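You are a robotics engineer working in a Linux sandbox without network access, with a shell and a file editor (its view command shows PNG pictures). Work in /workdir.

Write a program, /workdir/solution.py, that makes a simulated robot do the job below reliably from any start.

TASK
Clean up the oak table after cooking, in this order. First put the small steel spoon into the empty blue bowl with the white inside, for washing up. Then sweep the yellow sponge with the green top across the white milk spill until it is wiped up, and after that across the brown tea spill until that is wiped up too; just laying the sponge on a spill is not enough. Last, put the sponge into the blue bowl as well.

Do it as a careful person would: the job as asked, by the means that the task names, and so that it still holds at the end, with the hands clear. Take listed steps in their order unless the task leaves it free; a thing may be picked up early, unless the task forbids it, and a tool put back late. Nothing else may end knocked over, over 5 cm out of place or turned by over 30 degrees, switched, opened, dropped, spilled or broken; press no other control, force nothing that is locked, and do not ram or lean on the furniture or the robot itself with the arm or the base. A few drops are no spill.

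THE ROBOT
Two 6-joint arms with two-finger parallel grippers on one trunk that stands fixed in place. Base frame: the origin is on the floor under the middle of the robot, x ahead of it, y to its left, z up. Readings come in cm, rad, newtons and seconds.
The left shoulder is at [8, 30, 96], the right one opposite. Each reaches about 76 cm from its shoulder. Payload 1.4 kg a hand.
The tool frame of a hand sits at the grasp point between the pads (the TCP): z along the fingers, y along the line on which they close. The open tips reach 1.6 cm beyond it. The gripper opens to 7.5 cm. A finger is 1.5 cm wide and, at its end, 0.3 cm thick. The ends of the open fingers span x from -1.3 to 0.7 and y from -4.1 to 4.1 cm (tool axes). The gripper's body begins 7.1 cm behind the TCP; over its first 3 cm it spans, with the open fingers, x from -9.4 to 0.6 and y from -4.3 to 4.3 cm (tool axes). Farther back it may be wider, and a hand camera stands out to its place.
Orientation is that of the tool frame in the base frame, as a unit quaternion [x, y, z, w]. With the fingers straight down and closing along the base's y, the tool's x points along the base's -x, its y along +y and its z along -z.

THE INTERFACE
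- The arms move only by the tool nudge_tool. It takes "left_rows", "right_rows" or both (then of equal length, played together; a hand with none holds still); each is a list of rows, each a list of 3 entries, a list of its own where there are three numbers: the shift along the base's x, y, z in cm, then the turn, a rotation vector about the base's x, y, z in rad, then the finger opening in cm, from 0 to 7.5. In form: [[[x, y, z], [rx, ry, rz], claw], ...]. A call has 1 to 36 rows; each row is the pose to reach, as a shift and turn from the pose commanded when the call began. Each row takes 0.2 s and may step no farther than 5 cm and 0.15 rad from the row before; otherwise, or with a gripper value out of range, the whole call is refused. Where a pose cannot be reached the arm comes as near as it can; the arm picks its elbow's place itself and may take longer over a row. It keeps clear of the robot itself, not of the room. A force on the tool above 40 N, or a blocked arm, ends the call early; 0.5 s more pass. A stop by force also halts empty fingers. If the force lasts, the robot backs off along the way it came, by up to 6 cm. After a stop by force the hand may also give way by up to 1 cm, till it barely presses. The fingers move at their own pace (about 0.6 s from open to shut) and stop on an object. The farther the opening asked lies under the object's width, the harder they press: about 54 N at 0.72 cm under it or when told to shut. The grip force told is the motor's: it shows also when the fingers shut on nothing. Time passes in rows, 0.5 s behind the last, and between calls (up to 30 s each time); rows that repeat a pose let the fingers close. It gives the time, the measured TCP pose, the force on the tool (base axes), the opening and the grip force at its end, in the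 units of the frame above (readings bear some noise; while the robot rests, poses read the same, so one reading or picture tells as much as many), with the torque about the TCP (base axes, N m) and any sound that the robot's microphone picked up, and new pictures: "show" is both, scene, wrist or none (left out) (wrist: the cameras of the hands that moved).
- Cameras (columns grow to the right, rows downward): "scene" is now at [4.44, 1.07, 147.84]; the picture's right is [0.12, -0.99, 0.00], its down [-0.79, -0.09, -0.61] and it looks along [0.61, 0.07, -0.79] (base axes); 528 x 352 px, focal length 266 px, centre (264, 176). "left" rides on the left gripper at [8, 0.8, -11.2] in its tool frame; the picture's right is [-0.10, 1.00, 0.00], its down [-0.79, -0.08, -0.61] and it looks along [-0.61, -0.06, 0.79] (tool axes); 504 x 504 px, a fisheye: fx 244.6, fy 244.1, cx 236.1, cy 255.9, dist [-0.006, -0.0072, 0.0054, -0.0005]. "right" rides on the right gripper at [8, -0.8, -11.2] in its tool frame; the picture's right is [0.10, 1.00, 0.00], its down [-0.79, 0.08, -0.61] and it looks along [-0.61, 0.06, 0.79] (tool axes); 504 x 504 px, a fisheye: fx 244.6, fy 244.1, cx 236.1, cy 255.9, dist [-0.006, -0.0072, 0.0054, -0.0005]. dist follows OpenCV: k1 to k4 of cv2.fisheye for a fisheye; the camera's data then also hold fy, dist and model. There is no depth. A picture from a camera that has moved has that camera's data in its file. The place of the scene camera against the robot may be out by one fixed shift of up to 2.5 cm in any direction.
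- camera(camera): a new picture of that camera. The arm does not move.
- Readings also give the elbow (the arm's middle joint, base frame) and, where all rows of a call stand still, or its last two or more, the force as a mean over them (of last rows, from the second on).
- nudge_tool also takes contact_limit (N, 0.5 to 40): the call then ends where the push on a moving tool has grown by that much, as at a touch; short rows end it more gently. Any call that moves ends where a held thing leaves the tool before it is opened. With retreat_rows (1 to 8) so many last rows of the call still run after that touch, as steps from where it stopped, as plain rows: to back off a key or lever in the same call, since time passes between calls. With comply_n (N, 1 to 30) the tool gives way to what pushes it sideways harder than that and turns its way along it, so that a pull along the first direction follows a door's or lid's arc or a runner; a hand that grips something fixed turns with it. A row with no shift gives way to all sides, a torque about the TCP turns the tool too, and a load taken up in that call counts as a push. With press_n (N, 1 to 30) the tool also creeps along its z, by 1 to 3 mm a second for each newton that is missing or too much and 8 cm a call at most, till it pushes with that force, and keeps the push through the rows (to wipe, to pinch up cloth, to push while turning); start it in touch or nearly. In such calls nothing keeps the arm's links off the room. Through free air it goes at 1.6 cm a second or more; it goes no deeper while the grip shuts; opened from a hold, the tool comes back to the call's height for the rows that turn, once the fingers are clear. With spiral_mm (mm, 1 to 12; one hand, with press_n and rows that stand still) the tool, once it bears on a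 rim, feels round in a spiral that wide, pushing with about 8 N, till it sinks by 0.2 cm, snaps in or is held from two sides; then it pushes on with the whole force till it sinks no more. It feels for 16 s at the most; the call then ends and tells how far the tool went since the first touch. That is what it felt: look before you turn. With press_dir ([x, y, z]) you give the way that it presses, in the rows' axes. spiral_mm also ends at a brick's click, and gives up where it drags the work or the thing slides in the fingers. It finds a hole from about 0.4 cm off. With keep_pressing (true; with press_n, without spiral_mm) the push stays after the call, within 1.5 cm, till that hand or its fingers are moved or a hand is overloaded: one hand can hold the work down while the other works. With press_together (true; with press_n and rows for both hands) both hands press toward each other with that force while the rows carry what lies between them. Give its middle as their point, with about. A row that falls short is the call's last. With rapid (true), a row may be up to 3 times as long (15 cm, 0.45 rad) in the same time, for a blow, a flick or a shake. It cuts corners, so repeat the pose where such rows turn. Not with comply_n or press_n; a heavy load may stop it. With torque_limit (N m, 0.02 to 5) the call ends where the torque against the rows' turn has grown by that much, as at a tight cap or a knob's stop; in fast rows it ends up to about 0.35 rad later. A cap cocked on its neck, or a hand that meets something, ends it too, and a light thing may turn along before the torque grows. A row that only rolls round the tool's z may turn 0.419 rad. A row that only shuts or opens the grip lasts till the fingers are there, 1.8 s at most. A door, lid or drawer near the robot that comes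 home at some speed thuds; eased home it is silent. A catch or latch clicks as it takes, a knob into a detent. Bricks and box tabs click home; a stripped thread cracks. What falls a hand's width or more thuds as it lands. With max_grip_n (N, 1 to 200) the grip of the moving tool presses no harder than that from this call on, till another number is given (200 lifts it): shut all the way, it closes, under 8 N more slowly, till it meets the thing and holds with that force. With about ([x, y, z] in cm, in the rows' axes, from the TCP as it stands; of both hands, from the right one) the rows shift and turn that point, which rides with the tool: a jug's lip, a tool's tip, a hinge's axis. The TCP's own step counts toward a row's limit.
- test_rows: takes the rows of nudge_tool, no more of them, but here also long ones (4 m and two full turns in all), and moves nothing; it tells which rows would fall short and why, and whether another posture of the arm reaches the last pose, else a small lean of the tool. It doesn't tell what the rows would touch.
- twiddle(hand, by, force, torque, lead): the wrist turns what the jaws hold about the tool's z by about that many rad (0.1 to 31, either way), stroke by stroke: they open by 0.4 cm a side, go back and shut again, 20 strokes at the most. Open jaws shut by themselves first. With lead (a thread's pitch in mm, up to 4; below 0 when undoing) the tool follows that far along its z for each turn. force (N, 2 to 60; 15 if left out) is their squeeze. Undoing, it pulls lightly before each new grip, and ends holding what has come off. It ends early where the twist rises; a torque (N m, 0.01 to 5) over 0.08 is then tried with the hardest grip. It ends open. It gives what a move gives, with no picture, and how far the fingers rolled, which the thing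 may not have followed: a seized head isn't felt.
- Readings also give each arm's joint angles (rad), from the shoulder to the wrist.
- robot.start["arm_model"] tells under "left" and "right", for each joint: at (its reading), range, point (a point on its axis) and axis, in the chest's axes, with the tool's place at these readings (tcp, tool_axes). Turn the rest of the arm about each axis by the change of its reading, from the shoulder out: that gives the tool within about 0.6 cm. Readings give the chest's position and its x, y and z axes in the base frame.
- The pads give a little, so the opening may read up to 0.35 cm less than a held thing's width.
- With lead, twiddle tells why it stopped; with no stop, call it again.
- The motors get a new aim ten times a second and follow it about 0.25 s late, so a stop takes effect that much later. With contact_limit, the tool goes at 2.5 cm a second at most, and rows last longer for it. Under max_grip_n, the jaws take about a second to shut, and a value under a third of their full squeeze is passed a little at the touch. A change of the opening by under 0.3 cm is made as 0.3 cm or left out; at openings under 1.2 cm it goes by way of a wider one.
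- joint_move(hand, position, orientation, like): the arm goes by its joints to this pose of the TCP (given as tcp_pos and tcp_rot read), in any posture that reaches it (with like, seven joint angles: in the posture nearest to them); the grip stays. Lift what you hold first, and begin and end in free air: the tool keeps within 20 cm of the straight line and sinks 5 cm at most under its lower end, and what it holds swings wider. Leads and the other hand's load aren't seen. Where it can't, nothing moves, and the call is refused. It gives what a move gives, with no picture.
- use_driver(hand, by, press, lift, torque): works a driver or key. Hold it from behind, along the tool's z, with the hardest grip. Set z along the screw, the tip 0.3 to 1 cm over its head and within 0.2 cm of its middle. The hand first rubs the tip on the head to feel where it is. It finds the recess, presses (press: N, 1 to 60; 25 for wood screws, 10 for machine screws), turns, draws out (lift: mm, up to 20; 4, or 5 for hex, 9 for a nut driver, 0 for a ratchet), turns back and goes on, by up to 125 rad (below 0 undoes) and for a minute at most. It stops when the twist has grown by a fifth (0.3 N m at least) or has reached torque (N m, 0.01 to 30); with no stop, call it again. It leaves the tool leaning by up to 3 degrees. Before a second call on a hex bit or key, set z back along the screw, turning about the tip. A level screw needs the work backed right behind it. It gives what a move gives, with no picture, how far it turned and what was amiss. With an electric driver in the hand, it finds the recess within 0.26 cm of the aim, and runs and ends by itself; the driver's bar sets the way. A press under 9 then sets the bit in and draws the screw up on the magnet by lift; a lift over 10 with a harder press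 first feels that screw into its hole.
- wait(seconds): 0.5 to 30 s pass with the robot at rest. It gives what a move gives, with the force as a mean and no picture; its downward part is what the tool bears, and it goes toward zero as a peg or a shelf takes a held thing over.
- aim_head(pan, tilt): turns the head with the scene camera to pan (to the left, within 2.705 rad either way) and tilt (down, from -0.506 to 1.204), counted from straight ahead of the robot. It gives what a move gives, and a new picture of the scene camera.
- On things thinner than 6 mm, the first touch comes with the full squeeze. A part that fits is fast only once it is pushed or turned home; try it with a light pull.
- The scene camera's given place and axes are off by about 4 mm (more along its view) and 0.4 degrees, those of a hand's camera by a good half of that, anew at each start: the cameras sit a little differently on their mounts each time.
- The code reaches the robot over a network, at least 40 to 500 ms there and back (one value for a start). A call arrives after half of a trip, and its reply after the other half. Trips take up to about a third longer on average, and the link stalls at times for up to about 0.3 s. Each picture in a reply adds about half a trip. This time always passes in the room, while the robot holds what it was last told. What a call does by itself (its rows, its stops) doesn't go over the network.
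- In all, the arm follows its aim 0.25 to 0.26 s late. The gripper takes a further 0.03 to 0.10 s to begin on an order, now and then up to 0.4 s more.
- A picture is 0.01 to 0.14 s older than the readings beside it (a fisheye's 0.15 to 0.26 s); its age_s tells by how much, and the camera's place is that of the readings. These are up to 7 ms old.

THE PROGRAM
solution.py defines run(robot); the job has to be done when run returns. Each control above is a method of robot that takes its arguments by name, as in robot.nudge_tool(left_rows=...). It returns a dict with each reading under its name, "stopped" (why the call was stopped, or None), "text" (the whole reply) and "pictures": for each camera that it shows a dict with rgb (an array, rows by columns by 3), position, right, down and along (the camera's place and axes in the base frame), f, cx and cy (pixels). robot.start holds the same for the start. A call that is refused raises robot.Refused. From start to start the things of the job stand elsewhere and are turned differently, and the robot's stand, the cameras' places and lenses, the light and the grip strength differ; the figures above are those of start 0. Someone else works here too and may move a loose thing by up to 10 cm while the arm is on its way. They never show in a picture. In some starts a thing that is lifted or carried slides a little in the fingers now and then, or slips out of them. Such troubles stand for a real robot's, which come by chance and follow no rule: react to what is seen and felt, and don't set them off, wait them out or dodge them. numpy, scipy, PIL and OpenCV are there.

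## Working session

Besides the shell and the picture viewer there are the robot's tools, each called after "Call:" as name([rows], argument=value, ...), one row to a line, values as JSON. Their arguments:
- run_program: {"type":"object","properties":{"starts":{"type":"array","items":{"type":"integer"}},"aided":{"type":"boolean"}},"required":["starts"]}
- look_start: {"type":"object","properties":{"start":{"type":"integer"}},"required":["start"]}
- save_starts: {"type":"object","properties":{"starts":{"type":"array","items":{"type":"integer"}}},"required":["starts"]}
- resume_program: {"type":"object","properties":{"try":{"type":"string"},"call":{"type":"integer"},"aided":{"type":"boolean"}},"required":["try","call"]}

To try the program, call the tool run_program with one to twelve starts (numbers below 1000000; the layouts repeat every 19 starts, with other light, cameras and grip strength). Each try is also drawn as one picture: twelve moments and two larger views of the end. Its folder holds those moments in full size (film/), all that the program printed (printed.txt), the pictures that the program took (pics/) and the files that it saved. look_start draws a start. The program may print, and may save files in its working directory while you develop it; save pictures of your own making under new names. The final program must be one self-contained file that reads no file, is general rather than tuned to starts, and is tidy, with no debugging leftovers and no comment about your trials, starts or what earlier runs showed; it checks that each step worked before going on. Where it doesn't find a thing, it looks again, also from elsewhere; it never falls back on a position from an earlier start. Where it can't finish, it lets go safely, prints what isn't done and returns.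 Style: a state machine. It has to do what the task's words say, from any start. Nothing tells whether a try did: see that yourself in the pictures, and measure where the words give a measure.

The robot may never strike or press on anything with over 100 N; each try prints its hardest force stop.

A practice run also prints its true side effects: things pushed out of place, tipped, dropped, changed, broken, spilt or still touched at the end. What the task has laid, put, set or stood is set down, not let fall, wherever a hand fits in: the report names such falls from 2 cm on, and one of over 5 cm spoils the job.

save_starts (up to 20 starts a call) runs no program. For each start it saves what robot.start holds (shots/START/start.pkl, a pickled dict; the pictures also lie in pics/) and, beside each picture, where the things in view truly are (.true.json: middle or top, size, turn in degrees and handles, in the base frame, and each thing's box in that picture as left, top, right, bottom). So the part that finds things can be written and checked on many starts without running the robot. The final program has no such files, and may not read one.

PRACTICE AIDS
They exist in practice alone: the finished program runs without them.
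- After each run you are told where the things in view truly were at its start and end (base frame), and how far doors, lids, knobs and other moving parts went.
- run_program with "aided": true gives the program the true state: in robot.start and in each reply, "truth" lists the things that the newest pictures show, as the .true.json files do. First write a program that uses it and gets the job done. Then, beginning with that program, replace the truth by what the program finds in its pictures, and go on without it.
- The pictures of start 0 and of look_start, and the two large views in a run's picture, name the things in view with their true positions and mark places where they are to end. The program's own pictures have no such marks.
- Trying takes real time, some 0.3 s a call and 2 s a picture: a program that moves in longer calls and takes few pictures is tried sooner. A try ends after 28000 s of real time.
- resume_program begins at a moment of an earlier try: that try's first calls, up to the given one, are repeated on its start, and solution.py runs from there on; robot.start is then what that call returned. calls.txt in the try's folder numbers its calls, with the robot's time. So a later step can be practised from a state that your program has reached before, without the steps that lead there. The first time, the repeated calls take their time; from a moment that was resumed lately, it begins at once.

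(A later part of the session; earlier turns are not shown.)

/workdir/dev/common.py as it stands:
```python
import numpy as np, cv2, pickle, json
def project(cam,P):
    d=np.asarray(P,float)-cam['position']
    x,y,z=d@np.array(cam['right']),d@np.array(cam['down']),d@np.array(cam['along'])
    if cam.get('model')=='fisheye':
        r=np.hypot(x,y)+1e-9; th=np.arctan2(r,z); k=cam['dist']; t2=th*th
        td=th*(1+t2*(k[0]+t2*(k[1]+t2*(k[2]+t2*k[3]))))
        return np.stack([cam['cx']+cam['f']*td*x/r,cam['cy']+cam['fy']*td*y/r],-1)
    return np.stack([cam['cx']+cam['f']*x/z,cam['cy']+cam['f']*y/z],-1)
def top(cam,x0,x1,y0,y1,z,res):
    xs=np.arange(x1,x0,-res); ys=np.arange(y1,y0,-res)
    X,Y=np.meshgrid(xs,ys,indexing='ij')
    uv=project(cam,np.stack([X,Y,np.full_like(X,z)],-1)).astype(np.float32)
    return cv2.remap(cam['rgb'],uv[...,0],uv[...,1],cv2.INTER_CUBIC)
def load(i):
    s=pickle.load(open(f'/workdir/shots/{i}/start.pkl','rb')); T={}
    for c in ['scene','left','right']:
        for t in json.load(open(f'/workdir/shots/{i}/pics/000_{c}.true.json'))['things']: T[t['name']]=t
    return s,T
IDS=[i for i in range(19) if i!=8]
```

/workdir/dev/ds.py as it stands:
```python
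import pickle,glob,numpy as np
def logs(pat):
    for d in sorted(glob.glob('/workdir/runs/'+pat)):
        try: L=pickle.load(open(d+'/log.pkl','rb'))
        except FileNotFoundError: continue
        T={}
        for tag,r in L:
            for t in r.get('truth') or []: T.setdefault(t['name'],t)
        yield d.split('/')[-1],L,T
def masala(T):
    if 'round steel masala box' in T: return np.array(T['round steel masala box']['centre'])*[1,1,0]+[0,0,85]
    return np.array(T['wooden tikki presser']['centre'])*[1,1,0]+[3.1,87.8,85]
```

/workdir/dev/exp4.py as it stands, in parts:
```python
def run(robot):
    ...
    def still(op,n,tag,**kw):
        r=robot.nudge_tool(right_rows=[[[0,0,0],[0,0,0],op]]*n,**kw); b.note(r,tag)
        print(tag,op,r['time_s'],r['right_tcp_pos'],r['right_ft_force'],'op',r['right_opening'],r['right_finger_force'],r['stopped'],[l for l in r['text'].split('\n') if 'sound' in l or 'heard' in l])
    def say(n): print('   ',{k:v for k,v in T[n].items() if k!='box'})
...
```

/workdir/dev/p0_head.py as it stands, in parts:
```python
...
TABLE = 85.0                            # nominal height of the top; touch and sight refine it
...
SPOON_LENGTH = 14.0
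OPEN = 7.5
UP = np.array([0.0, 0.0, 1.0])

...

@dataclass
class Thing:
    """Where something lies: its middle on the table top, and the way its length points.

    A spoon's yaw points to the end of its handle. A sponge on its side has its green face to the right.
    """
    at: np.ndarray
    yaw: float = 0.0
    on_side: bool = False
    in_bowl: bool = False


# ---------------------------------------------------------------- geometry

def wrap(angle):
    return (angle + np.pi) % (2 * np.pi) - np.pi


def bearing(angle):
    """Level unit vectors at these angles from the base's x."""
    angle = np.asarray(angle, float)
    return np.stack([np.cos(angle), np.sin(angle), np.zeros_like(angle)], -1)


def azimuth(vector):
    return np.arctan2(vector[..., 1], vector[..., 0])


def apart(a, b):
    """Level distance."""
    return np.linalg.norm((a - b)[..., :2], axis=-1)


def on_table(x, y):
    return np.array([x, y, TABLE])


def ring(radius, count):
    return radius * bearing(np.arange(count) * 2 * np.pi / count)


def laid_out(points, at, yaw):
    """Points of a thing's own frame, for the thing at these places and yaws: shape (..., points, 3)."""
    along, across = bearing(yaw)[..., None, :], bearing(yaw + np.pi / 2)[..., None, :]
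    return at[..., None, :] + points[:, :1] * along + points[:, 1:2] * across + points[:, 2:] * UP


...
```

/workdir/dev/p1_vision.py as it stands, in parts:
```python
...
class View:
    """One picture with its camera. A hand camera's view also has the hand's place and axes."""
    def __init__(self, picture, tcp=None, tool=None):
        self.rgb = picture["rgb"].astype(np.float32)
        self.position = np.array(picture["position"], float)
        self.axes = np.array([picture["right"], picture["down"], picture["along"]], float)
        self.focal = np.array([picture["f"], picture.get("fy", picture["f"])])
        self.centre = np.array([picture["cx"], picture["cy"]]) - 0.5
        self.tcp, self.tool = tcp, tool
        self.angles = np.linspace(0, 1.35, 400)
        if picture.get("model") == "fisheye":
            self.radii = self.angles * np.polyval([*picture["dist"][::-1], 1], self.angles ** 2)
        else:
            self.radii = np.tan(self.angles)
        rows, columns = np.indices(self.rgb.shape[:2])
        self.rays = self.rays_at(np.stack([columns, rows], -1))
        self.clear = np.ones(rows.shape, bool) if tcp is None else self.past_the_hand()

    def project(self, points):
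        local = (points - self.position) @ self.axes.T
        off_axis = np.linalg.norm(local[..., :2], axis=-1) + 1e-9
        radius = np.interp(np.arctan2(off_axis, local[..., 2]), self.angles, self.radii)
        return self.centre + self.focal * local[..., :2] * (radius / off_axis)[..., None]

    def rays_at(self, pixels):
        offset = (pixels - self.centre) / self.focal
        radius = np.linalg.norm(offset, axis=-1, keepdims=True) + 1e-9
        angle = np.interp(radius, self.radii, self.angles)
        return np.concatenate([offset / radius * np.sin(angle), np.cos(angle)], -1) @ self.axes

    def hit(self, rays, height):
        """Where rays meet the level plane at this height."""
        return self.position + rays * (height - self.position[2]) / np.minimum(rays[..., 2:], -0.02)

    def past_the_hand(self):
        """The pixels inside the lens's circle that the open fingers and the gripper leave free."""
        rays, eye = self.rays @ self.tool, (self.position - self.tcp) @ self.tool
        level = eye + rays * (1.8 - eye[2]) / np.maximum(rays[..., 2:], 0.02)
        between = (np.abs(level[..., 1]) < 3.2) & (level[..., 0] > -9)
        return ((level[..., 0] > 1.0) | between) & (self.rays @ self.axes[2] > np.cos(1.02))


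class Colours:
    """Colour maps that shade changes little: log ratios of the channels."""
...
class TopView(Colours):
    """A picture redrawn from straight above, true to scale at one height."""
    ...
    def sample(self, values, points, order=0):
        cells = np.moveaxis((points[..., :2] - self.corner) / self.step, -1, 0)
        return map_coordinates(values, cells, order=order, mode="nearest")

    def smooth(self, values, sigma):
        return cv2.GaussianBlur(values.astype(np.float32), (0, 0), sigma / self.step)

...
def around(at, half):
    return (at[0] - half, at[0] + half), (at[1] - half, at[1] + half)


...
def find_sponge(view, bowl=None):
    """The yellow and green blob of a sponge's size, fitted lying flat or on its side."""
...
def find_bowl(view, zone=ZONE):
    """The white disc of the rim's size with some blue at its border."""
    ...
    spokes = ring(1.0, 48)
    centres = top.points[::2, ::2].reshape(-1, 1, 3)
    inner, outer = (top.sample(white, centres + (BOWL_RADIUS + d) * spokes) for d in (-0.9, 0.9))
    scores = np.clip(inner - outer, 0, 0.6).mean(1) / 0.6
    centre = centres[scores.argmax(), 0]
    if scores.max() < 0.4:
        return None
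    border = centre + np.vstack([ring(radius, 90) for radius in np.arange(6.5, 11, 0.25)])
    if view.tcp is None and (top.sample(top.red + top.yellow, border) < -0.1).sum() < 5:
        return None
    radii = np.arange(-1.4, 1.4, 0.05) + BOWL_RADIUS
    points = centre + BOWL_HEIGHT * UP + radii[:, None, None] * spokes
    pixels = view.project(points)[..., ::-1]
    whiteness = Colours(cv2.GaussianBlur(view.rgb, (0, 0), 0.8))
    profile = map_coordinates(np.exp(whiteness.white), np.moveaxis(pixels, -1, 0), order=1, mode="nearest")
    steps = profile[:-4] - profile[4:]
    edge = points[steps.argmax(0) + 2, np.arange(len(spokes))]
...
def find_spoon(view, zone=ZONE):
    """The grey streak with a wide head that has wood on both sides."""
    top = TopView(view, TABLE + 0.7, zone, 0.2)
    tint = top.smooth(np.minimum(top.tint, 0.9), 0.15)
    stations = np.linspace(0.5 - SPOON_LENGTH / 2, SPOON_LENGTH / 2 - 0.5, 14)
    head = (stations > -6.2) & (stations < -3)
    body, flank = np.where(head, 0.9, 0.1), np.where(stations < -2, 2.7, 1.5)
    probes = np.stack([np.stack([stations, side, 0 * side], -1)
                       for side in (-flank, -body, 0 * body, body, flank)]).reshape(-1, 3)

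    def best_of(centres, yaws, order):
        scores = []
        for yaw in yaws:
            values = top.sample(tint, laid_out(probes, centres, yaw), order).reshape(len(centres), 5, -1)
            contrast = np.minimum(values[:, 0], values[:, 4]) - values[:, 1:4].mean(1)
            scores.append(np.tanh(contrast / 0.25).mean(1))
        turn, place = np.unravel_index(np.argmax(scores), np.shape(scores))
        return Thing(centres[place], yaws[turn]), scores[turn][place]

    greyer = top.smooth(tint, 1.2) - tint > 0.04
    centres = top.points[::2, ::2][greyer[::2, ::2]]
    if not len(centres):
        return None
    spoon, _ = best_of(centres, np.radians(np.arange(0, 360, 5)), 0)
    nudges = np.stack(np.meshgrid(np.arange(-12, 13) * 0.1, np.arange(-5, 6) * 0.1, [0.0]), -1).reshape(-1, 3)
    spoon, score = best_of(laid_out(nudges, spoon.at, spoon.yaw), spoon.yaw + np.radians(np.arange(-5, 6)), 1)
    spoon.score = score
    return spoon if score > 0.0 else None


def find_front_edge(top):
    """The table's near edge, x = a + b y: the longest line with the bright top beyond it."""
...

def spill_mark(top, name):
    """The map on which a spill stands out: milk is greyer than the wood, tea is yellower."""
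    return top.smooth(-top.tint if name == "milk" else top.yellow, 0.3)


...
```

View /tmp/a.png

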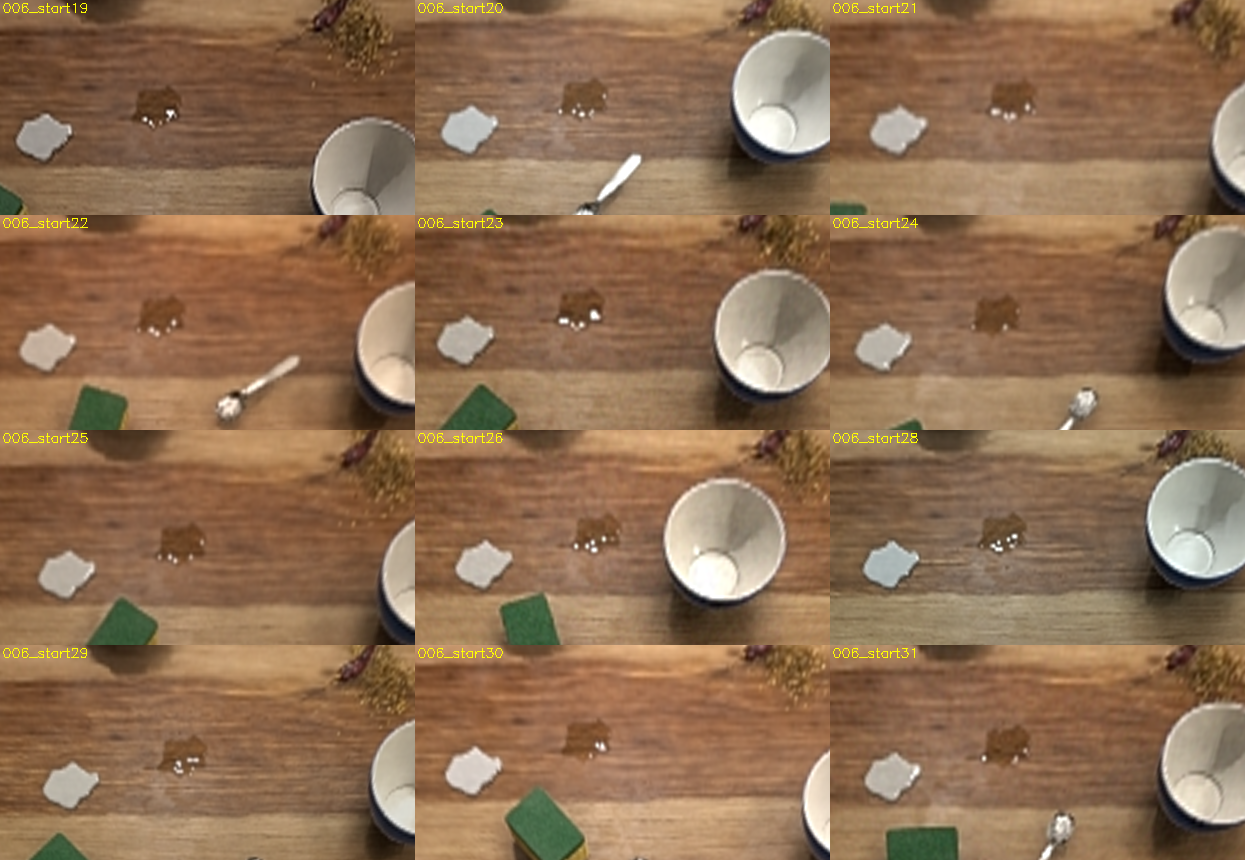

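```bash
cd /workdir/dev; cat > t7.py <<'E'
exec(open('p0_head.py').read()+open('p1_vision.py').read())
from ds import *
from common import load,IDS
def cases():
    for n,L,T in logs('006_*'):
        for k,r in enumerate([r for t,r in L if t=='scene']): yield n[4:]+'.%d'%k,r['pictures']['scene'],T
for n,p,T in cases():
    if not n.endswith('.0'): continue
    m=masala(T); v=View(p); top=TopView(v,TABLE)
    med=lambda a: cv2.medianBlur(a.astype(np.float32),5)
    wood=top.wood().astype(np.float32)
    C=top.points[::2,::2].reshape(-1,1,3); C=C[top.sample(wood,C+ring(5.2,24)).mean(1)>0.6]
    disc=C+np.vstack([ring(0.7,4),ring(1.4,8),ring(2.0,12)]); rg=C+ring(4.6,24)
    Y,R,B=med(top.yellow),med(top.red),med(top.bright)
    f=lambda A,q,r: np.percentile(top.sample(A,disc),q,axis=1)-np.percentile(top.sample(A,rg),r,axis=1)
    sc=f(Y,35,80); dr=f(R,50,50); db=f(B,50,50); dy=f(Y,50,50)
    rough=np.percentile(top.sample(np.abs(top.bright-top.smooth(B,0.6)),disc),60,axis=1)
    o=n+' '; s=sc.copy()
    for j in range(3):
        k=s.argmax(); s[apart(C[:,0],C[k,0])<5]=-1
        o+=f'| {(C[k,0]-m)[:2].round(0)} s{sc[k]:.2f} y{dy[k]:.2f} r{dr[k]:.2f} b{db[k]:.2f} g{rough[k]:.3f} '
    print(o)
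E
python3 t7.py
```

```text
start19.0 | [-30. -17.] s0.16 y0.23 r-0.13 b-0.22 g0.094 | [-27. -21.] s0.15 y0.25 r-0.01 b-0.03 g0.098 | [ -9. -40.] s0.15 y0.20 r0.07 b-0.25 g0.029 
start20.0 | [  3. -70.] s0.14 y0.23 r0.03 b-0.16 g0.048 | [12. -2.] s0.14 y0.34 r0.07 b0.25 g0.091 | [ -8. -42.] s0.12 y0.17 r0.06 b-0.26 g0.021 
start21.0 | [-33. -21.] s0.10 y0.17 r-0.41 b-0.15 g0.062 | [  3. -73.] s0.09 y0.14 r-0.01 b-0.09 g0.040 | [ -8. -44.] s0.08 y0.16 r0.07 b-0.23 g0.034 
start22.0 | [ -8. -41.] s0.12 y0.17 r0.07 b-0.24 g0.029 | [  8. -93.] s0.10 y0.29 r0.16 b-0.57 g0.077 | [  1. -70.] s0.10 y0.12 r-0.03 b-0.16 g0.030 
start23.0 | [  3. -70.] s0.15 y0.20 r-0.02 b-0.19 g0.037 | [-29. -26.] s0.14 y0.20 r-0.13 b-0.24 g0.073 | [ -7. -41.] s0.10 y0.17 r0.05 b-0.22 g0.042 
start24.0 | [ -8. -42.] s0.17 y0.20 r0.08 b-0.26 g0.026 | [-32. -26.] s0.13 y0.22 r-0.18 b-0.15 g0.077 | [  3. -91.] s0.12 y0.21 r0.12 b-0.42 g0.086 
start25.0 | [-10. -43.] s0.15 y0.20 r0.08 b-0.26 g0.029 | [-29. -34.] s0.11 y0.26 r-0.06 b-0.32 g0.064 | [ -0. -72.] s0.10 y0.14 r-0.04 b-0.16 g0.049 
start26.0 | [  7. -96.] s0.16 y0.24 r0.16 b-0.46 g0.066 | [-28. -35.] s0.15 y0.25 r-0.12 b-0.43 g0.075 | [  1. -72.] s0.12 y0.15 r-0.04 b-0.14 g0.036 
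start28.0 | [  6. -94.] s0.12 y0.25 r0.15 b-0.54 g0.077 | [  8. -32.] s0.07 y0.12 r0.06 b-0.65 g0.042 | [ -8. -43.] s0.07 y0.14 r0.05 b-0.23 g0.041 
start29.0 | [10. -5.] s0.18 y0.37 r0.05 b0.34 g0.069 | [  6. -95.] s0.14 y0.27 r0.16 b-0.41 g0.079 | [  0. -73.] s0.12 y0.15 r-0.02 b-0.12 g0.042 
start30.0 | [-25. -38.] s0.19 y0.28 r-0.11 b-0.25 g0.078 | [ -8. -42.] s0.17 y0.19 r0.08 b-0.25 g0.031 | [  3. -89.] s0.05 y0.13 r0.09 b-0.38 g0.123 
start31.0 | [  1. -92.] s0.21 y0.33 r0.18 b-0.50 g0.136 | [ -9. -43.] s0.17 y0.21 r0.09 b-0.26 g0.038 | [-28. -30.] s0.14 y0.25 r-0.02 b-0.23 g0.101 
```

```bash
cd /workdir/dev; python3 - <<'E'
s=open('p1_vision.py').read()
s=s[:s.index('def spill_mark')]
s+='''@dataclass
class Spill:
    """A puddle: its middle, the table cells that it covers, and how much they differ from the wood."""
    name: str
    at: np.ndarray
    cells: np.ndarray
    depth: float = 1.0

    def remains(self, top):
        """How strongly its worst patch still shows, as a share of what it did at first."""
        tone = top.smooth(cv2.medianBlur(-top.red if self.name == "milk" else top.yellow, 3), 0.5)
        wood = np.median(top.sample(tone, self.at + ring(5.0, 36)))
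        return (np.percentile(top.sample(tone, self.cells), 95) - wood) / self.depth


def find_spill(top, name, taken):
    """The patch with the tone of milk or tea that has plain wood all around it, away from taken places."""
    tones = [cv2.medianBlur(values, 5) for values in (top.red, top.yellow, top.bright)]

    def differences(centres, offsets):
        return [top.sample(tone, centres + offsets)
                - np.median(top.sample(tone, centres + ring(4.8, 24)), axis=-1, keepdims=True) for tone in tones]

    def likeness(centres, offsets):
        red, yellow, bright = differences(centres, offsets)
        if name == "milk":
            return np.clip(np.minimum(-(red + yellow) / 0.2 - 1, bright / 0.1 + 1.5), 0, 1)
        return np.exp(-((red - 0.07) / 0.075) ** 2 - ((yellow - 0.19) / 0.12) ** 2 - ((bright + 0.25) / 0.17) ** 2)

    centres = top.points[::2, ::2].reshape(-1, 1, 3)
    usable = top.sample(top.wood().astype(np.float32), centres + ring(5.2, 24)).mean(1) > 0.6
    for place, radius in taken:
        usable &= apart(centres[:, 0], place) > radius
    centres = centres[usable]
    if not len(centres):
        return None
    red, yellow, bright = differences(centres, ring(4.8, 24))
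    plain = (np.abs(red) + np.abs(yellow) < 0.22) & (np.abs(bright) < 0.25)
    scores = likeness(centres, np.vstack([ring(0.7, 4), ring(1.4, 8), ring(2.0, 12)])).mean(1) * plain.mean(1)
    centre = centres[scores.argmax(), 0]
    SC.append((scores.max(), scores[apart(centres[:, 0], centre) > 5].max()))
    if scores.max() < 0.3:
        return None
    offsets = top.points[apart(top.points, centre) < 4.2] - centre
    cells = centre + offsets[likeness(centre, offsets) > 0.45]
    spill = Spill(name, cells.mean(0), cells)
    return replace(spill, depth=spill.remains(top))
'''
open('p1_vision.py','w').write(s)
E
cat > tv.py <<'E'
import sys,time
SC=[]
exec(open('p0_head.py').read()+open('p1_vision.py').read())
from ds import *
for nm,L,T in logs(sys.argv[1]):
  for k,r in enumerate([r for t,r in L if t=='scene']):
    if k==1: continue
    v=View(r['pictures']['scene']); t0=time.time()
    b=find_bowl(v); sp=find_spoon(v); g=find_sponge(v); top=TopView(v,TABLE); e=find_front_edge(top)
    d=lambda t,n:(t.at[:2]-T[n]['centre'][:2]).round(1)
    o=f'{nm[9:]}.{k} '
    if b: o+=f"b{d(b.thing,'cereal bowl')} {b.score:.2f} "
    if sp: o+=f"s{d(sp,'steel spice spoon')} {np.degrees(wrap(sp.yaw-np.radians(T['steel spice spoon']['yaw']))):.0f} {sp.score:.2f} "
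    if g: o+=f"g{d(g.thing,'sponge')} {g.misfit:.1f} "
    m=masala(T)
    o+=f'e{e[0]-m[0]:.1f} '
    for n in('milk','tea'):
        s=find_spill(top,n,[(b.thing.at,10),(g.thing.at,6)]+([(sp.at-4.7*bearing(sp.yaw),3)] if sp else []))
        o+=f'{n} {SC[-1][0]:.2f}/{SC[-1][1]:.2f} '
        if s: o+=f'{(s.at-m)[:2].round(1)} {len(s.cells)/16:.0f} {s.depth:.2f} '
    print(o)
E
python3 tv.py '006_*'
```

```text
19.0 b[0.4 2.3] 1.00 s[36.8 34.8] -20 0.85 g[1.1 2.5] 0.4 e-38.3 milk 1.00/0.34 [-13.3 -24.1] 34 0.29 tea 0.74/0.27 [ -8.6 -39.9] 18 0.23 
19.2 b[0.5 2.4] 1.00 s[37.3 34.7] -20 0.80 g[1.1 2.6] 0.4 e-38.3 milk 1.00/0.36 [-13.4 -24. ] 34 0.28 tea 0.74/0.26 [ -8.6 -40. ] 16 0.22 
20.0 b[0.9 0.9] 1.00 s[36.9 46.7] 34 0.52 g[1.1 0.7] 0.5 e-37.3 milk 1.00/0.33 [-12.3 -25.6] 35 0.27 tea 0.69/0.44 [ -7.5 -41.9] 16 0.20 
20.2 b[0.9 1. ] 1.00 s[-17. -35.] -46 0.68 g[1.  0.8] 0.4 e-37.6 milk 1.00/0.35 [-12.4 -25.4] 33 0.25 tea 0.68/0.36 [ -7.8 -41.9] 16 0.22 
21.0 b[ 0.4 -1. ] 1.00 s[38.1 36.4] 83 0.86 g[ 2.1 -0.6] 0.4 e-37.6 milk 1.00/0.37 [-12.5 -27.6] 34 0.27 tea 0.66/0.36 [ -7.4 -43.8] 14 0.19 
21.2 b[ 0.5 -1.1] 1.00 s[38.1 36. ] 83 0.81 g[ 1.9 -0.7] 0.4 e-37.8 milk 1.00/0.36 [-12.5 -27.6] 34 0.26 tea 0.70/0.27 [ -7.6 -43.9] 15 0.21 Traceback (most recent call last):
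  File "/workdir/dev/tv.py", line 18, in <module>
    s=find_spill(top,n,[(b.thing.at,10),(g.thing.at,6)]+([(sp.at-4.7*bearing(sp.yaw),3)] if sp else []))
                         ^^^^^^^
AttributeError: 'NoneType' object has no attribute 'thing'
```

```bash
cd /workdir/dev; cat > t8.py <<'E'
exec(open('p0_head.py').read()+open('p1_vision.py').read())
from ds import *
from common import load,IDS
def cs():
    for n,L,T in logs('006_*'): yield n[9:],[r for t,r in L if t=='scene'][0]['pictures']['scene'],T
    for i in IDS: s,T=load(i); yield str(i),s['pictures']['scene'],T
for n,p,T in cs():
    v=View(p); top=TopView(v,TABLE); w=top.wood(); m=masala(T); B=np.array(T['cereal bowl']['centre']); B[2]=85
    t2=TopView(v,TABLE+6.8); k=apart(t2.points,B)<5
    bd=(apart(t2.points,B)<12)
    s=np.sort((t2.red+t2.yellow)[bd])
    f=lambda t,k:' '.join('%.2f'%np.median(a[k]) for a in(t.red,t.yellow,t.bright))
    print(n,'wood',f(top,w),'| white',f(t2,k),'| blue %.2f %.2f'%(s[10],s[60]))
E
python3 t8.py
```

```text
19 wood 0.28 0.34 4.77 | white 0.07 0.11 4.91 | blue -0.32 -0.16
20 wood 0.22 0.30 5.01 | white 0.01 0.05 5.27 | blue -0.38 -0.24
21 wood 0.26 0.33 4.98 | white 0.05 0.09 5.21 | blue -0.21 -0.13
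22 wood 0.34 0.39 5.00 | white 0.13 0.16 5.21 | blue -0.02 0.09
23 wood 0.28 0.36 4.92 | white 0.07 0.11 5.21 | blue -0.17 -0.04
24 wood 0.26 0.35 4.95 | white 0.06 0.11 5.18 | blue -0.32 -0.22
25 wood 0.29 0.36 4.93 | white 0.09 0.14 5.12 | blue -0.35 -0.20
26 wood 0.27 0.36 5.04 | white 0.06 0.11 5.38 | blue -0.04 0.00
28 wood 0.17 0.30 4.91 | white -0.03 0.05 5.21 | blue -0.48 -0.29
29 wood 0.25 0.36 4.99 | white 0.06 0.12 5.19 | blue -0.21 -0.11
30 wood 0.28 0.33 5.10 | white 0.07 0.08 5.37 | blue -0.29 -0.16
31 wood 0.27 0.35 4.95 | white 0.06 0.11 5.23 | blue -0.27 -0.08
0 wood 0.27 0.31 5.06 | white 0.07 0.11 5.20 | blue -0.39 -0.17
1 wood 0.25 0.34 5.03 | white 0.05 0.10 5.26 | blue -0.25 -0.14
2 wood 0.26 0.33 4.82 | white 0.07 0.13 4.28 | blue -0.09 0.10
3 wood 0.29 0.36 5.01 | white 0.12 0.16 4.60 | blue 0.04 0.09
4 wood 0.27 0.31 4.87 | white 0.06 0.09 5.18 | blue -0.33 -0.15
5 wood 0.25 0.32 4.88 | white 0.10 0.13 3.69 | blue -0.03 0.05
6 wood 0.27 0.30 5.05 | white 0.13 0.13 3.71 | blue 0.07 0.08
7 wood 0.26 0.30 4.70 | white 0.06 0.08 4.84 | blue -0.30 -0.11
9 wood 0.22 0.30 5.04 | white 0.02 0.07 5.30 | blue -0.52 -0.37
10 wood 0.26 0.34 4.98 | white 0.06 0.11 5.13 | blue -0.15 0.02
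11 wood 0.29 0.34 4.99 | white 0.09 0.14 5.22 | blue -0.06 0.04
12 wood 0.26 0.30 4.92 | white 0.10 0.10 3.64 | blue -0.06 0.02
13 wood 0.29 0.37 4.96 | white 0.09 0.15 5.26 | blue -0.06 0.04
14 wood 0.22 0.29 5.00 | white 0.03 0.08 5.24 | blue -0.31 -0.16
15 wood 0.26 0.34 4.82 | white 0.07 0.13 5.05 | blue -0.31 -0.14
16 wood 0.29 0.28 4.82 | white 0.08 0.09 5.13 | blue -0.49 -0.21
17 wood 0.26 0.34 4.96 | white 0.05 0.11 5.27 | blue -0.28 -0.12
18 wood 0.26 0.34 5.06 | white 0.11 0.16 4.84 | blue -0.16 0.02
```

```bash
cd /workdir/dev; python3 - <<'E'
s=open('p1_vision.py').read()
s=s.replace('''else self.past_the_hand()

''','''else self.past_the_hand()
        self.balance()

    def balance(self):
        """Take out the colour cast, with the table's oak as the known colour."""
        colours, spots = Colours(self.rgb), self.hit(self.rays, TABLE)
        oak = self.clear & (colours.bright > 4) & (apart(spots, on_table(55, 0)) < 25)
        oak &= (np.abs(colours.red - OAK[0]) < 0.2) & (np.abs(colours.yellow - OAK[1]) < 0.2)
        if oak.sum() > 2000:
            cast = np.median(colours.red[oak]) - OAK[0], 0, OAK[1] - np.median(colours.yellow[oak])
            self.rgb *= np.exp(-np.array(cast, np.float32))

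''')
s=s.replace("border) < -0.1).sum() < 5","border) < 0.03).sum() < 5")
s=s.replace('''    tint = top.smooth(np.minimum(top.tint, 0.9), 0.15)
''','''    tint, wood = top.smooth(np.minimum(top.tint, 0.9), 0.15), top.smooth(top.wood(), 0.3)
''')
s=s.replace('''            values = top.sample(tint, laid_out(probes, centres, yaw), order).reshape(len(centres), 5, -1)
            contrast = np.minimum(values[:, 0], values[:, 4]) - values[:, 1:4].mean(1)
            scores.append(np.tanh(contrast / 0.25).mean(1))
''','''            points = laid_out(probes, centres, yaw).reshape(len(centres), 5, -1, 3)
            values = top.sample(tint, points, order)
            contrast = np.minimum(values[:, 0], values[:, 4]) - values[:, 1:4].mean(1)
            free = top.sample(wood, points[:, ::4]).mean((1, 2))
            scores.append(np.tanh(contrast / 0.25).mean(1) * np.minimum(free / 0.6, 1) ** 2)
''')
s=s.replace("    return spoon if score > 0.0 else None","    SP.append(score)\n    return spoon if score > 0.0 else None")
open('p1_vision.py','w').write(s)
s=open('p0_head.py').read()
s=s.replace("OPEN = 7.5\n","OAK = (0.26, 0.33)                      # log of red over green, and of green over blue\nOPEN = 7.5\n")
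open('p0_head.py','w').write(s)
s=open('tv.py').read().replace("SC=[]","SC=[];SP=[]").replace("if k==1: continue","if k not in eval(sys.argv[2]): continue")
open('tv.py','w').write(s)
E
python3 tv.py '006_*' '[0]'
```

```text
19.0 b[0.4 2.3] 1.00 s[0.4 2. ] -1 0.81 g[1.  2.4] 0.4 e-38.3 milk 1.00/0.34 [-13.3 -24.1] 34 0.29 tea 0.74/0.26 [ -8.6 -39.9] 18 0.23 
20.0 b[0.8 0.9] 1.00 s[1.7 0.8] -2 0.79 g[1.2 0.7] 0.4 e-37.3 milk 1.00/0.29 [-12.3 -25.6] 35 0.26 tea 0.68/0.42 [ -7.5 -41.9] 16 0.20 
21.0 b[ 0.4 -1. ] 1.00 s[ 1.7 -1.4] -4 0.79 g[ 2.1 -0.6] 0.5 e-37.6 milk 1.00/0.37 [-12.5 -27.6] 34 0.27 tea 0.66/0.35 [ -7.4 -43.8] 14 0.19 
22.0 b[0.9 2. ] 1.00 s[1.7 1.6] -4 0.82 g[1.9 1.8] 0.4 e-37.6 milk 1.00/0.36 [-12.7 -24.7] 36 0.27 tea 0.69/0.33 [ -7.8 -40.7] 16 0.22 
23.0 b[1.6 1. ] 1.00 s[2.3 0.8] -1 0.82 g[2.2 1.3] 0.4 e-37.1 milk 1.00/0.40 [-11.7 -25.1] 37 0.27 tea 0.58/0.26 [ -6.5 -41.3] 13 0.21 
24.0 b[1.  1.4] 1.00 s[1.7 0.9] 0 0.86 g[1.6 1. ] 0.4 e-37.6 milk 1.00/0.27 [-12.7 -25.6] 33 0.24 tea 0.78/0.27 [ -8.1 -41.5] 21 0.22 
25.0 b[-1.6 -0.8] 1.00 s[-0.5 -1. ] -2 0.87 g[-0.2 -0.9] 0.3 e-39.6 milk 1.00/0.32 [-14.4 -27.4] 35 0.26 tea 0.80/0.33 [ -9.8 -43.7] 18 0.23 
26.0 b[ 0.6 -1.3] 1.00 s[ 1.1 -1.3] -2 0.85 g[ 1.1 -1.2] 0.4 e-38.1 milk 1.00/0.31 [-13.1 -27.6] 34 0.27 tea 0.54/0.31 [ -7.9 -43.7] 13 0.19 
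28.0 b[1.3 0.3] 1.00 s[ 1.6 -0.1] 0 0.86 g[ 1.2 -0.1] 0.4 e-37.6 milk 1.00/0.27 [-13.  -26.5] 33 0.27 tea 0.56/0.54 [ -7.9 -42.2] 13 0.19 
29.0 b[ 0.2 -1.1] 1.00 s[ 0.5 -1.2] 1 0.88 g[ 0.4 -1.4] 0.5 e-38.3 milk 1.00/0.27 [-13.8 -27.9] 34 0.27 tea 0.47/0.32 [ -9.  -43.6] 14 0.20 
30.0 b[1.4 0.3] 1.00 s[2.  0.2] 0 0.86 g[2.9 0.4] 0.3 e-36.8 milk 1.00/0.33 [-11.8 -26.2] 37 0.29 tea 0.78/0.26 [ -7.2 -41.7] 19 0.21 
31.0 b[ 0.7 -0.3] 1.00 s[ 1.5 -0.5] 0 0.84 g[ 1.2 -0.4] 0.4 e-37.8 milk 1.00/0.30 [-12.7 -26.7] 32 0.23 tea 0.72/0.45 [ -8.1 -42.9] 19 0.24 
```

```bash
cd /workdir/dev; python3 - <<'E'
s=open('p1_vision.py').read()
old=s[s.index('def find_spill'):]
new='''def find_spill(top, name, taken):
    """The smooth patch with the tone of milk or tea that has plain wood all around it, away from taken places."""
    speck = np.ones((5, 5), np.uint8)
    bright = cv2.morphologyEx(top.bright, cv2.MORPH_OPEN, speck)
    red, yellow = (cv2.morphologyEx(values, cv2.MORPH_CLOSE, speck) for values in (top.red, top.yellow))
    border, disc = ring(4.8, 24), np.vstack([ring(0.7, 4), ring(1.4, 8), ring(2.0, 12)])

    def against_wood(centres, offsets):
        return [top.sample(tone, centres + offsets) - np.median(top.sample(tone, centres + border), -1, keepdims=True)
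                for tone in (red, yellow, bright)]

    def likeness(centres, offsets):
        redder, yellower, brighter = against_wood(centres, offsets)
        if name == "milk":
            return np.clip(np.minimum(-(redder + yellower) / 0.2 - 1, brighter / 0.1 + 1.5), 0, 1)
        return np.exp(-((redder - 0.07) / 0.065) ** 2 - ((yellower - 0.19) / 0.12) ** 2 - ((brighter + 0.23) / 0.17) ** 2)

    centres = top.points[::2, ::2].reshape(-1, 1, 3)
    usable = top.sample(top.wood().astype(np.float32), centres + border).mean(1) > 0.6
    for place, radius in taken:
        usable &= apart(centres[:, 0], place) > radius
    centres = centres[usable]
    if not len(centres):
        return None
    redder, yellower, brighter = against_wood(centres, border)
    plain = (np.abs(redder) + np.abs(yellower) < 0.15) & (np.abs(brighter) < 0.2)
    scores = likeness(centres, disc).mean(1) * plain.mean(1)
    centre = centres[scores.argmax(), 0]
    far=np.where(apart(centres[:, 0], centre) > 5,scores,0);SC.append((scores.max(), far.max(), centres[far.argmax(),0]))
    if scores.max() < 0.35:
        return None
    offsets = top.points[apart(top.points, centre) < 4.2] - centre
    cells = centre + offsets[likeness(centre, offsets) > 0.4]
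    spill = Spill(name, cells.mean(0), cells)
    return replace(spill, depth=spill.remains(top))
'''
open('p1_vision.py','w').write(s.replace(old,new))
s=open('tv.py').read().replace("{SC[-1][1]:.2f} '","{SC[-1][1]:.2f}@{(SC[-1][2]-m)[:2].round(0)} '").replace("    print(o)","    print(o if len(sys.argv)<4 else nm[9:]+' '+o[o.index('milk'):])")
open('tv.py','w').write(s)
E
python3 tv.py '006_*' '[0,2]' x
```

```text
19 milk 1.00/0.30@[-13. -76.] [-13.3 -24.2] 36 0.29 tea 0.71/0.23@[ -7. -87.] [ -8.6 -39.9] 19 0.23 
19 milk 1.00/0.31@[-28. -37.] [-13.3 -24.1] 35 0.28 tea 0.67/0.23@[ -7. -87.] [ -8.6 -40. ] 18 0.22 
20 milk 1.00/0.23@[-10. -79.] [-12.2 -25.6] 36 0.26 tea 0.67/0.31@[ 12. -70.] [ -7.5 -41.9] 18 0.20 
20 milk 1.00/0.25@[-10. -79.] [-12.4 -25.5] 35 0.25 tea 0.67/0.29@[ 10. -97.] [ -7.7 -41.8] 18 0.22 
21 milk 1.00/0.33@[-32. -51.] [-12.5 -27.7] 34 0.27 tea 0.65/0.24@[-15. -93.] [ -7.4 -43.9] 15 0.19 
21 milk 1.00/0.34@[-32. -52.] [-12.4 -27.7] 35 0.26 tea 0.67/0.20@[ -7. -93.] [ -7.6 -43.9] 16 0.21 
22 milk 1.00/0.30@[ -4. -74.] [-12.7 -24.7] 35 0.27 tea 0.65/0.26@[ -6. -89.] [ -7.8 -40.7] 18 0.21 
22 milk 1.00/0.31@[ -4. -76.] [-12.8 -24.7] 35 0.26 tea 0.73/0.24@[ -6. -89.] [ -8. -41.] 21 0.23 
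23 milk 1.00/0.40@[-31. -51.] [-11.7 -25.1] 38 0.27 tea 0.58/0.21@[  2. -70.] [ -6.4 -41.4] 14 0.20 
23 milk 1.00/0.33@[-31. -51.] [-12.  -25.2] 36 0.27 tea 0.58/0.29@[ -5. -89.] [ -6.8 -41.6] 16 0.22 
24 milk 1.00/0.22@[  4. -73.] [-12.7 -25.5] 35 0.24 tea 0.73/0.21@[ -7. -89.] [ -8.1 -41.5] 22 0.22 
24 milk 1.00/0.24@[-19. -55.] [-12.4 -25.5] 34 0.23 tea 0.78/0.20@[ -7. -89.] [ -7.9 -41.4] 22 0.23 
25 milk 1.00/0.30@[ -6. -79.] [-14.4 -27.4] 36 0.26 tea 0.78/0.21@[-17. -93.] [ -9.8 -43.7] 20 0.23 
25 milk 1.00/0.28@[ -7. -77.] [-14.5 -27.3] 34 0.25 tea 0.80/0.22@[ -9. -93.] [-10.2 -43.4] 22 0.23 
26 milk 1.00/0.23@[-12. -70.] [-13.  -27.6] 36 0.27 tea 0.52/0.30@[ 11. -71.] [ -7.9 -43.7] 14 0.19 
26 milk 1.00/0.26@[-31. -66.] [-13.1 -27.7] 35 0.27 tea 0.64/0.37@[ 10. -71.] [ -8.4 -44. ] 18 0.22 
28 milk 1.00/0.23@[-11. -79.] [-12.9 -26.6] 33 0.27 tea 0.54/0.39@[ 13. -70.] [ -7.9 -42.2] 14 0.19 
28 milk 1.00/0.26@[-11. -79.] [-12.7 -26.4] 35 0.27 tea 0.51/0.21@[ 13. -71.] [ -7.5 -42.5] 13 0.18 
29 milk 1.00/0.23@[ -5. -76.] [-13.8 -28. ] 32 0.27 tea 0.48/0.28@[  8. -71.] [ -9.1 -43.7] 15 0.19 
29 milk 1.00/0.28@[ -5. -79.] [-13.8 -27.9] 34 0.26 tea 0.62/0.28@[ 10. -71.] [ -9.  -44.3] 16 0.20 
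30 milk 1.00/0.26@[ -9. -77.] [-11.8 -26.2] 38 0.29 tea 0.74/0.22@[ -15. -110.] [ -7.2 -41.7] 19 0.21 
30 milk 1.00/0.33@[ -8. -81.] [-11.5 -26.1] 38 0.29 tea 0.72/0.21@[ -4. -90.] [ -6.9 -41.8] 20 0.21 
31 milk 1.00/0.25@[-11. -82.] [-12.6 -26.8] 34 0.23 tea 0.67/0.38@[ 11. -71.] [ -8.1 -42.9] 20 0.24 
31 milk 0.99/0.27@[ -8. -81.] [-12.6 -27. ] 32 0.23 tea 0.77/0.41@[ 11. -71.] [ -8.1 -42.8] 21 0.22 
```

```bash
cd /workdir/dev; cat > th.py <<'E'
import sys,time
SC=[];SP=[]
exec(open('p0_head.py').read()+open('p1_vision.py').read())
from ds import *
np.set_printoptions(suppress=True)
def syaw(g):
    k=np.array(g['corners'])[:,:2]; e=max([k[1]-k[0],k[2]-k[1]],key=np.linalg.norm); return np.arctan2(e[1],e[0])
for nm,L,T in logs(sys.argv[1]):
  T=dict(T); held=False
  for j,(tag,r) in enumerate(L):
    for t in r.get('truth') or []: T[t['name']]=t
    for side in('left','right'):
      if side not in (r.get('pictures') or {}) or tag in('start','grip','lift','open','press'): continue
      tcp=np.array(r[side+'_tcp_pos']); R=Rotation.from_quat(r[side+'_tcp_rot']).as_matrix()
      v=View(r['pictures'][side],tcp,R); t0=time.time()
      o=f'{nm} {j} {tag} {side} z{tcp[2]-85:.1f} l{np.degrees(np.arccos(-R[2,2])):.0f} '
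      d=lambda t,n:(t.at[:2]-T[n]['centre'][:2]).round(1)
      for n in('steel spice spoon','sponge','cereal bowl'):
        c=np.array(T[n]['centre'])
        if apart(c,tcp)>10: continue
        if n=='sponge' and tag!='place':
            f=find_sponge(v)
            o+=f"sponge {d(f.thing,n)} y{np.degrees(wrap(2*(f.thing.yaw-syaw(T[n])))/2):.0f} t{np.degrees(f.tilt[:2]).round(1)} r{f.rise:.1f} m{f.misfit:.1f} {f.thing.on_side} " if f else 'sponge none '
        elif n=='cereal bowl':
            f=find_bowl(v,around(c,18))
            o+=f"bowl {d(f.thing,n)} t{np.degrees(f.tilt[:2]).round(1)} r{f.rise:.1f} m{f.misfit:.1f} s{f.score:.2f} " if f else 'bowl none '
        elif n!='sponge' and tag!='place':
            f=find_spoon(v,around(c,18))
            o+=f"spoon {d(f,n)} y{np.degrees(wrap(f.yaw-np.radians(T[n]['yaw']))):.0f} s{f.score:.2f} " if f else 'spoon none '
      print(o,f'{time.time()-t0:.1f}s')
E
python3 th.py '00[2-5]_*' | grep -v 'l[0-9]*  [0-9.]*s$'
```

```text
002_start0 6 spoon right z13.7 l17 spoon [-1.9 -2.6] y-7 s0.71  0.6s
002_start0 7 spoon right z9.2 l22 spoon [-0.3 -0.8] y-5 s0.73  0.5s
002_start0 8 spoon right z3.6 l19 spoon [ 0.4 -0.7] y-7 s0.79  0.4s
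002_start0 10 bowl right z14.1 l11 bowl [-0.4 -0.8] t[-1.5 -4. ] r0.1 m0.3 s0.86  0.1s
002_start0 12 sponge left z15.4 l12 sponge [ 0.8 -0.3] y-1 t[-0.4 -0.9] r-0.9 m0.4 False  0.1s
002_start0 13 sponge left z7.4 l7 sponge [ 0.3 -0.3] y-0 t[-0.6  0.4] r-0.5 m0.5 False  0.1s
002_start0 14 sponge left z8.1 l45 sponge [0.2 0.1] y0 t[-0.7  1.9] r-1.0 m0.5 False  0.1s
002_start0 15 sponge left z14.6 l45 sponge [0.4 0.1] y0 t[-1.   0.9] r-1.3 m0.4 False  0.1s
002_start4 6 spoon right z14.3 l20 spoon [0.3 1.7] y2 s0.88  0.5s
002_start4 7 spoon right z8.2 l20 spoon [0.3 2. ] y2 s0.89  0.4s
002_start4 8 spoon right z4.2 l20 spoon [0.2 1.7] y2 s0.88  0.4s
002_start4 10 bowl right z16.8 l17 bowl [ 0.1 -0.2] t[-2.   2.2] r-0.2 m0.3 s0.99  0.1s
002_start4 12 sponge left z15.5 l10 sponge [ 0.4 -0.2] y-2 t[-2.8 -4.4] r-0.4 m0.5 False  0.1s
002_start4 13 sponge left z7.9 l10 sponge [0.2 0.4] y-2 t[-2.4 -4.7] r0.1 m0.5 False  0.1s
002_start4 14 sponge left z7.7 l45 sponge [0.5 0.2] y-2 t[-1.9 -2.8] r0.6 m0.5 False  0.1s
002_start4 15 sponge left z14.5 l45 sponge [0.7 0.1] y-1 t[-2.5 -3.5] r0.2 m0.3 False  0.1s
003_start4 6 sponge left z15.7 l47 sponge [ 0.6 -0.1] y-2 t[-2.5 -3.5] r0.1 m0.4 False  0.1s
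003_start4 7 sponge left z9.1 l47 sponge [0.5 0.1] y-2 t[-2.  -2.8] r0.6 m0.6 False  0.1s
003_start4 8 sponge left z5.9 l47 sponge [ 0.4 -0. ] y-2 t[-2.2 -2.7] r0.8 m0.7 False  0.1s
003_start4 9 sponge left z2.4 l47 sponge none  0.1s
003_start4 12 over left z7.9 l48 sponge [1.7 2.7] y14 t[ 31.2 -17.9] r-4.3 m2.2 False  0.9s
003_start4 15 wipe left z2.2 l52 sponge none  0.1s
003_start4 17 look left z13.9 l46 sponge none  1.1s
003_start4 19 wipe left z4.6 l53 sponge none  0.1s
003_start4 21 away left z13.5 l47 sponge none  0.1s
003_start4 22 over left z7.1 l47 sponge [4.7 1.7] y-64 t[26.7 -9.4] r-0.8 m1.8 False  0.9s
003_start4 25 wipe left z2.3 l53 sponge none  0.1s
003_start4 27 look left z14.2 l47 sponge none  1.3s
003_start4 29 wipe left z2.8 l51 sponge none  0.1s
003_start4 31 away left z12.4 l46 sponge [ 0.8 -4.2] y-18 t[-44.4   2.1] r-5.5 m1.3 True  1.3s
004_start4 3 sponge left z8.5 l46 sponge [0.4 0.1] y-2 t[-1.9 -3. ] r0.6 m0.5 False  0.1s
004_start4 4 sponge left z5.2 l45 sponge [ 0.4 -0.1] y-2 t[-2.1 -2.7] r0.8 m1.1 False  0.1s
004_start4 5 sponge left z2.6 l45 sponge none  0.1s
004_start4 7 touch left z0.8 l45 sponge none  0.1s
004_start4 20 sponge left z8.4 l20 sponge [0.3 0.2] y-2 t[-2.1 -4.2] r0.2 m0.5 False  0.1s
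004_start4 21 sponge left z5.0 l20 sponge [0.2 0.3] y-2 t[-1.8 -3.5] r0.3 m0.4 False  0.1s
004_start4 22 sponge left z2.6 l20 sponge [0.1 0.3] y-2 t[-1.4 -3.3] r0.5 m0.6 False  0.1s
004_start4 24 touch left z1.3 l20 sponge [0.2 0.3] y-2 t[-1.4 -3.1] r0.6 m0.6 False  0.1s
005_start12 6 spoon right z8.6 l35 spoon [ 1.3 -0.4] y-4 s0.89  0.3s
005_start12 9 touch right z1.7 l35 spoon [ 2.  -1.1] y-5 s0.83  0.4s
005_start12 13 place right z15.4 l6 bowl [ 0.3 -0.4] t[ 0.3 -1.4] r-0.3 m0.2 s0.67  0.1s
005_start12 16 place right z7.9 l5 bowl none  0.0s
005_start12 19 sponge right z15.0 l30 sponge [-0.  -0.4] y-3 t[ 2.6 -2.4] r-0.9 m0.7 False  0.1s
005_start12 20 sponge right z8.5 l29 sponge [-0.  -0.5] y-3 t[ 2.3 -2.1] r-0.7 m0.6 False  0.1s
005_start12 26 place right z13.9 l30 bowl [ 0. -0.] t[-1.2 -1.9] r0.1 m0.6 s0.83  0.1s
005_start12 29 place right z5.8 l30 bowl none  0.0s
005_start5 6 spoon right z8.3 l35 spoon [-0.2 -1. ] y-2 s0.85  0.4s
005_start5 9 touch right z1.3 l35 spoon [-1.  -0.3] y-2 s0.86  0.4s
005_start5 13 place right z15.1 l22 bowl [-2.9 -0.5] t[-3.5  3.7] r1.1 m2.8 s0.57  0.2s
005_start5 16 place right z7.0 l21 bowl none  0.0s
005_start5 19 sponge right z15.6 l31 sponge [-0.4 -1.1] y-3 t[ 6.6 -2.7] r0.8 m0.7 False  0.1s
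005_start5 20 sponge right z9.0 l30 sponge [ 0.7 -0.9] y-3 t[ 5.2 -1.8] r-0.4 m0.6 False  0.1s
005_start5 26 place right z14.5 l30 bowl [ 0.7 -0.1] t[-0.  -4.2] r0.8 m0.3 s0.96  0.1s
005_start5 29 place right z5.6 l30 bowl [-0.3 -5.5] t[-0.3  0.4] r0.4 m5.3 s0.41  0.2s
```

```bash
cd /workdir/dev; cat > t9.py <<'E'
SC=[];SP=[]
exec(open('p0_head.py').read()+open('p1_vision.py').read())
from ds import *
a=[];b=[]
for nm,L,T in logs('00[25]_*'):
  for j,(tag,r) in enumerate(L):
    if tag=='spoon' and 'right' in (r.get('pictures') or {}) and 7<r['right_tcp_pos'][2]-85<10:
      tcp=np.array(r['right_tcp_pos']); R=Rotation.from_quat(r['right_tcp_rot']).as_matrix()
      v=View(r['pictures']['right'],tcp,R); c=np.array(T['steel spice spoon']['centre'])
      u=v.project(c).astype(int); sl=np.s_[max(0,u[1]-170):max(0,u[1]-170)+300,u[0]-75:u[0]+75]
      a.append(np.clip(v.rgb[sl],0,255).astype(np.uint8)); C=Colours(cv2.GaussianBlur(v.rgb,(0,0),0.8))
      b.append(np.repeat(np.clip(C.tint[sl]*400,0,255).astype(np.uint8)[...,None],3,-1))
cv2.imwrite('/tmp/a.png',cv2.resize(np.hstack([x for p in zip(a,b) for x in p])[...,::-1],None,fx=1.2,fy=1.2))
E
python3 t9.py
```

```text
(no output)
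```

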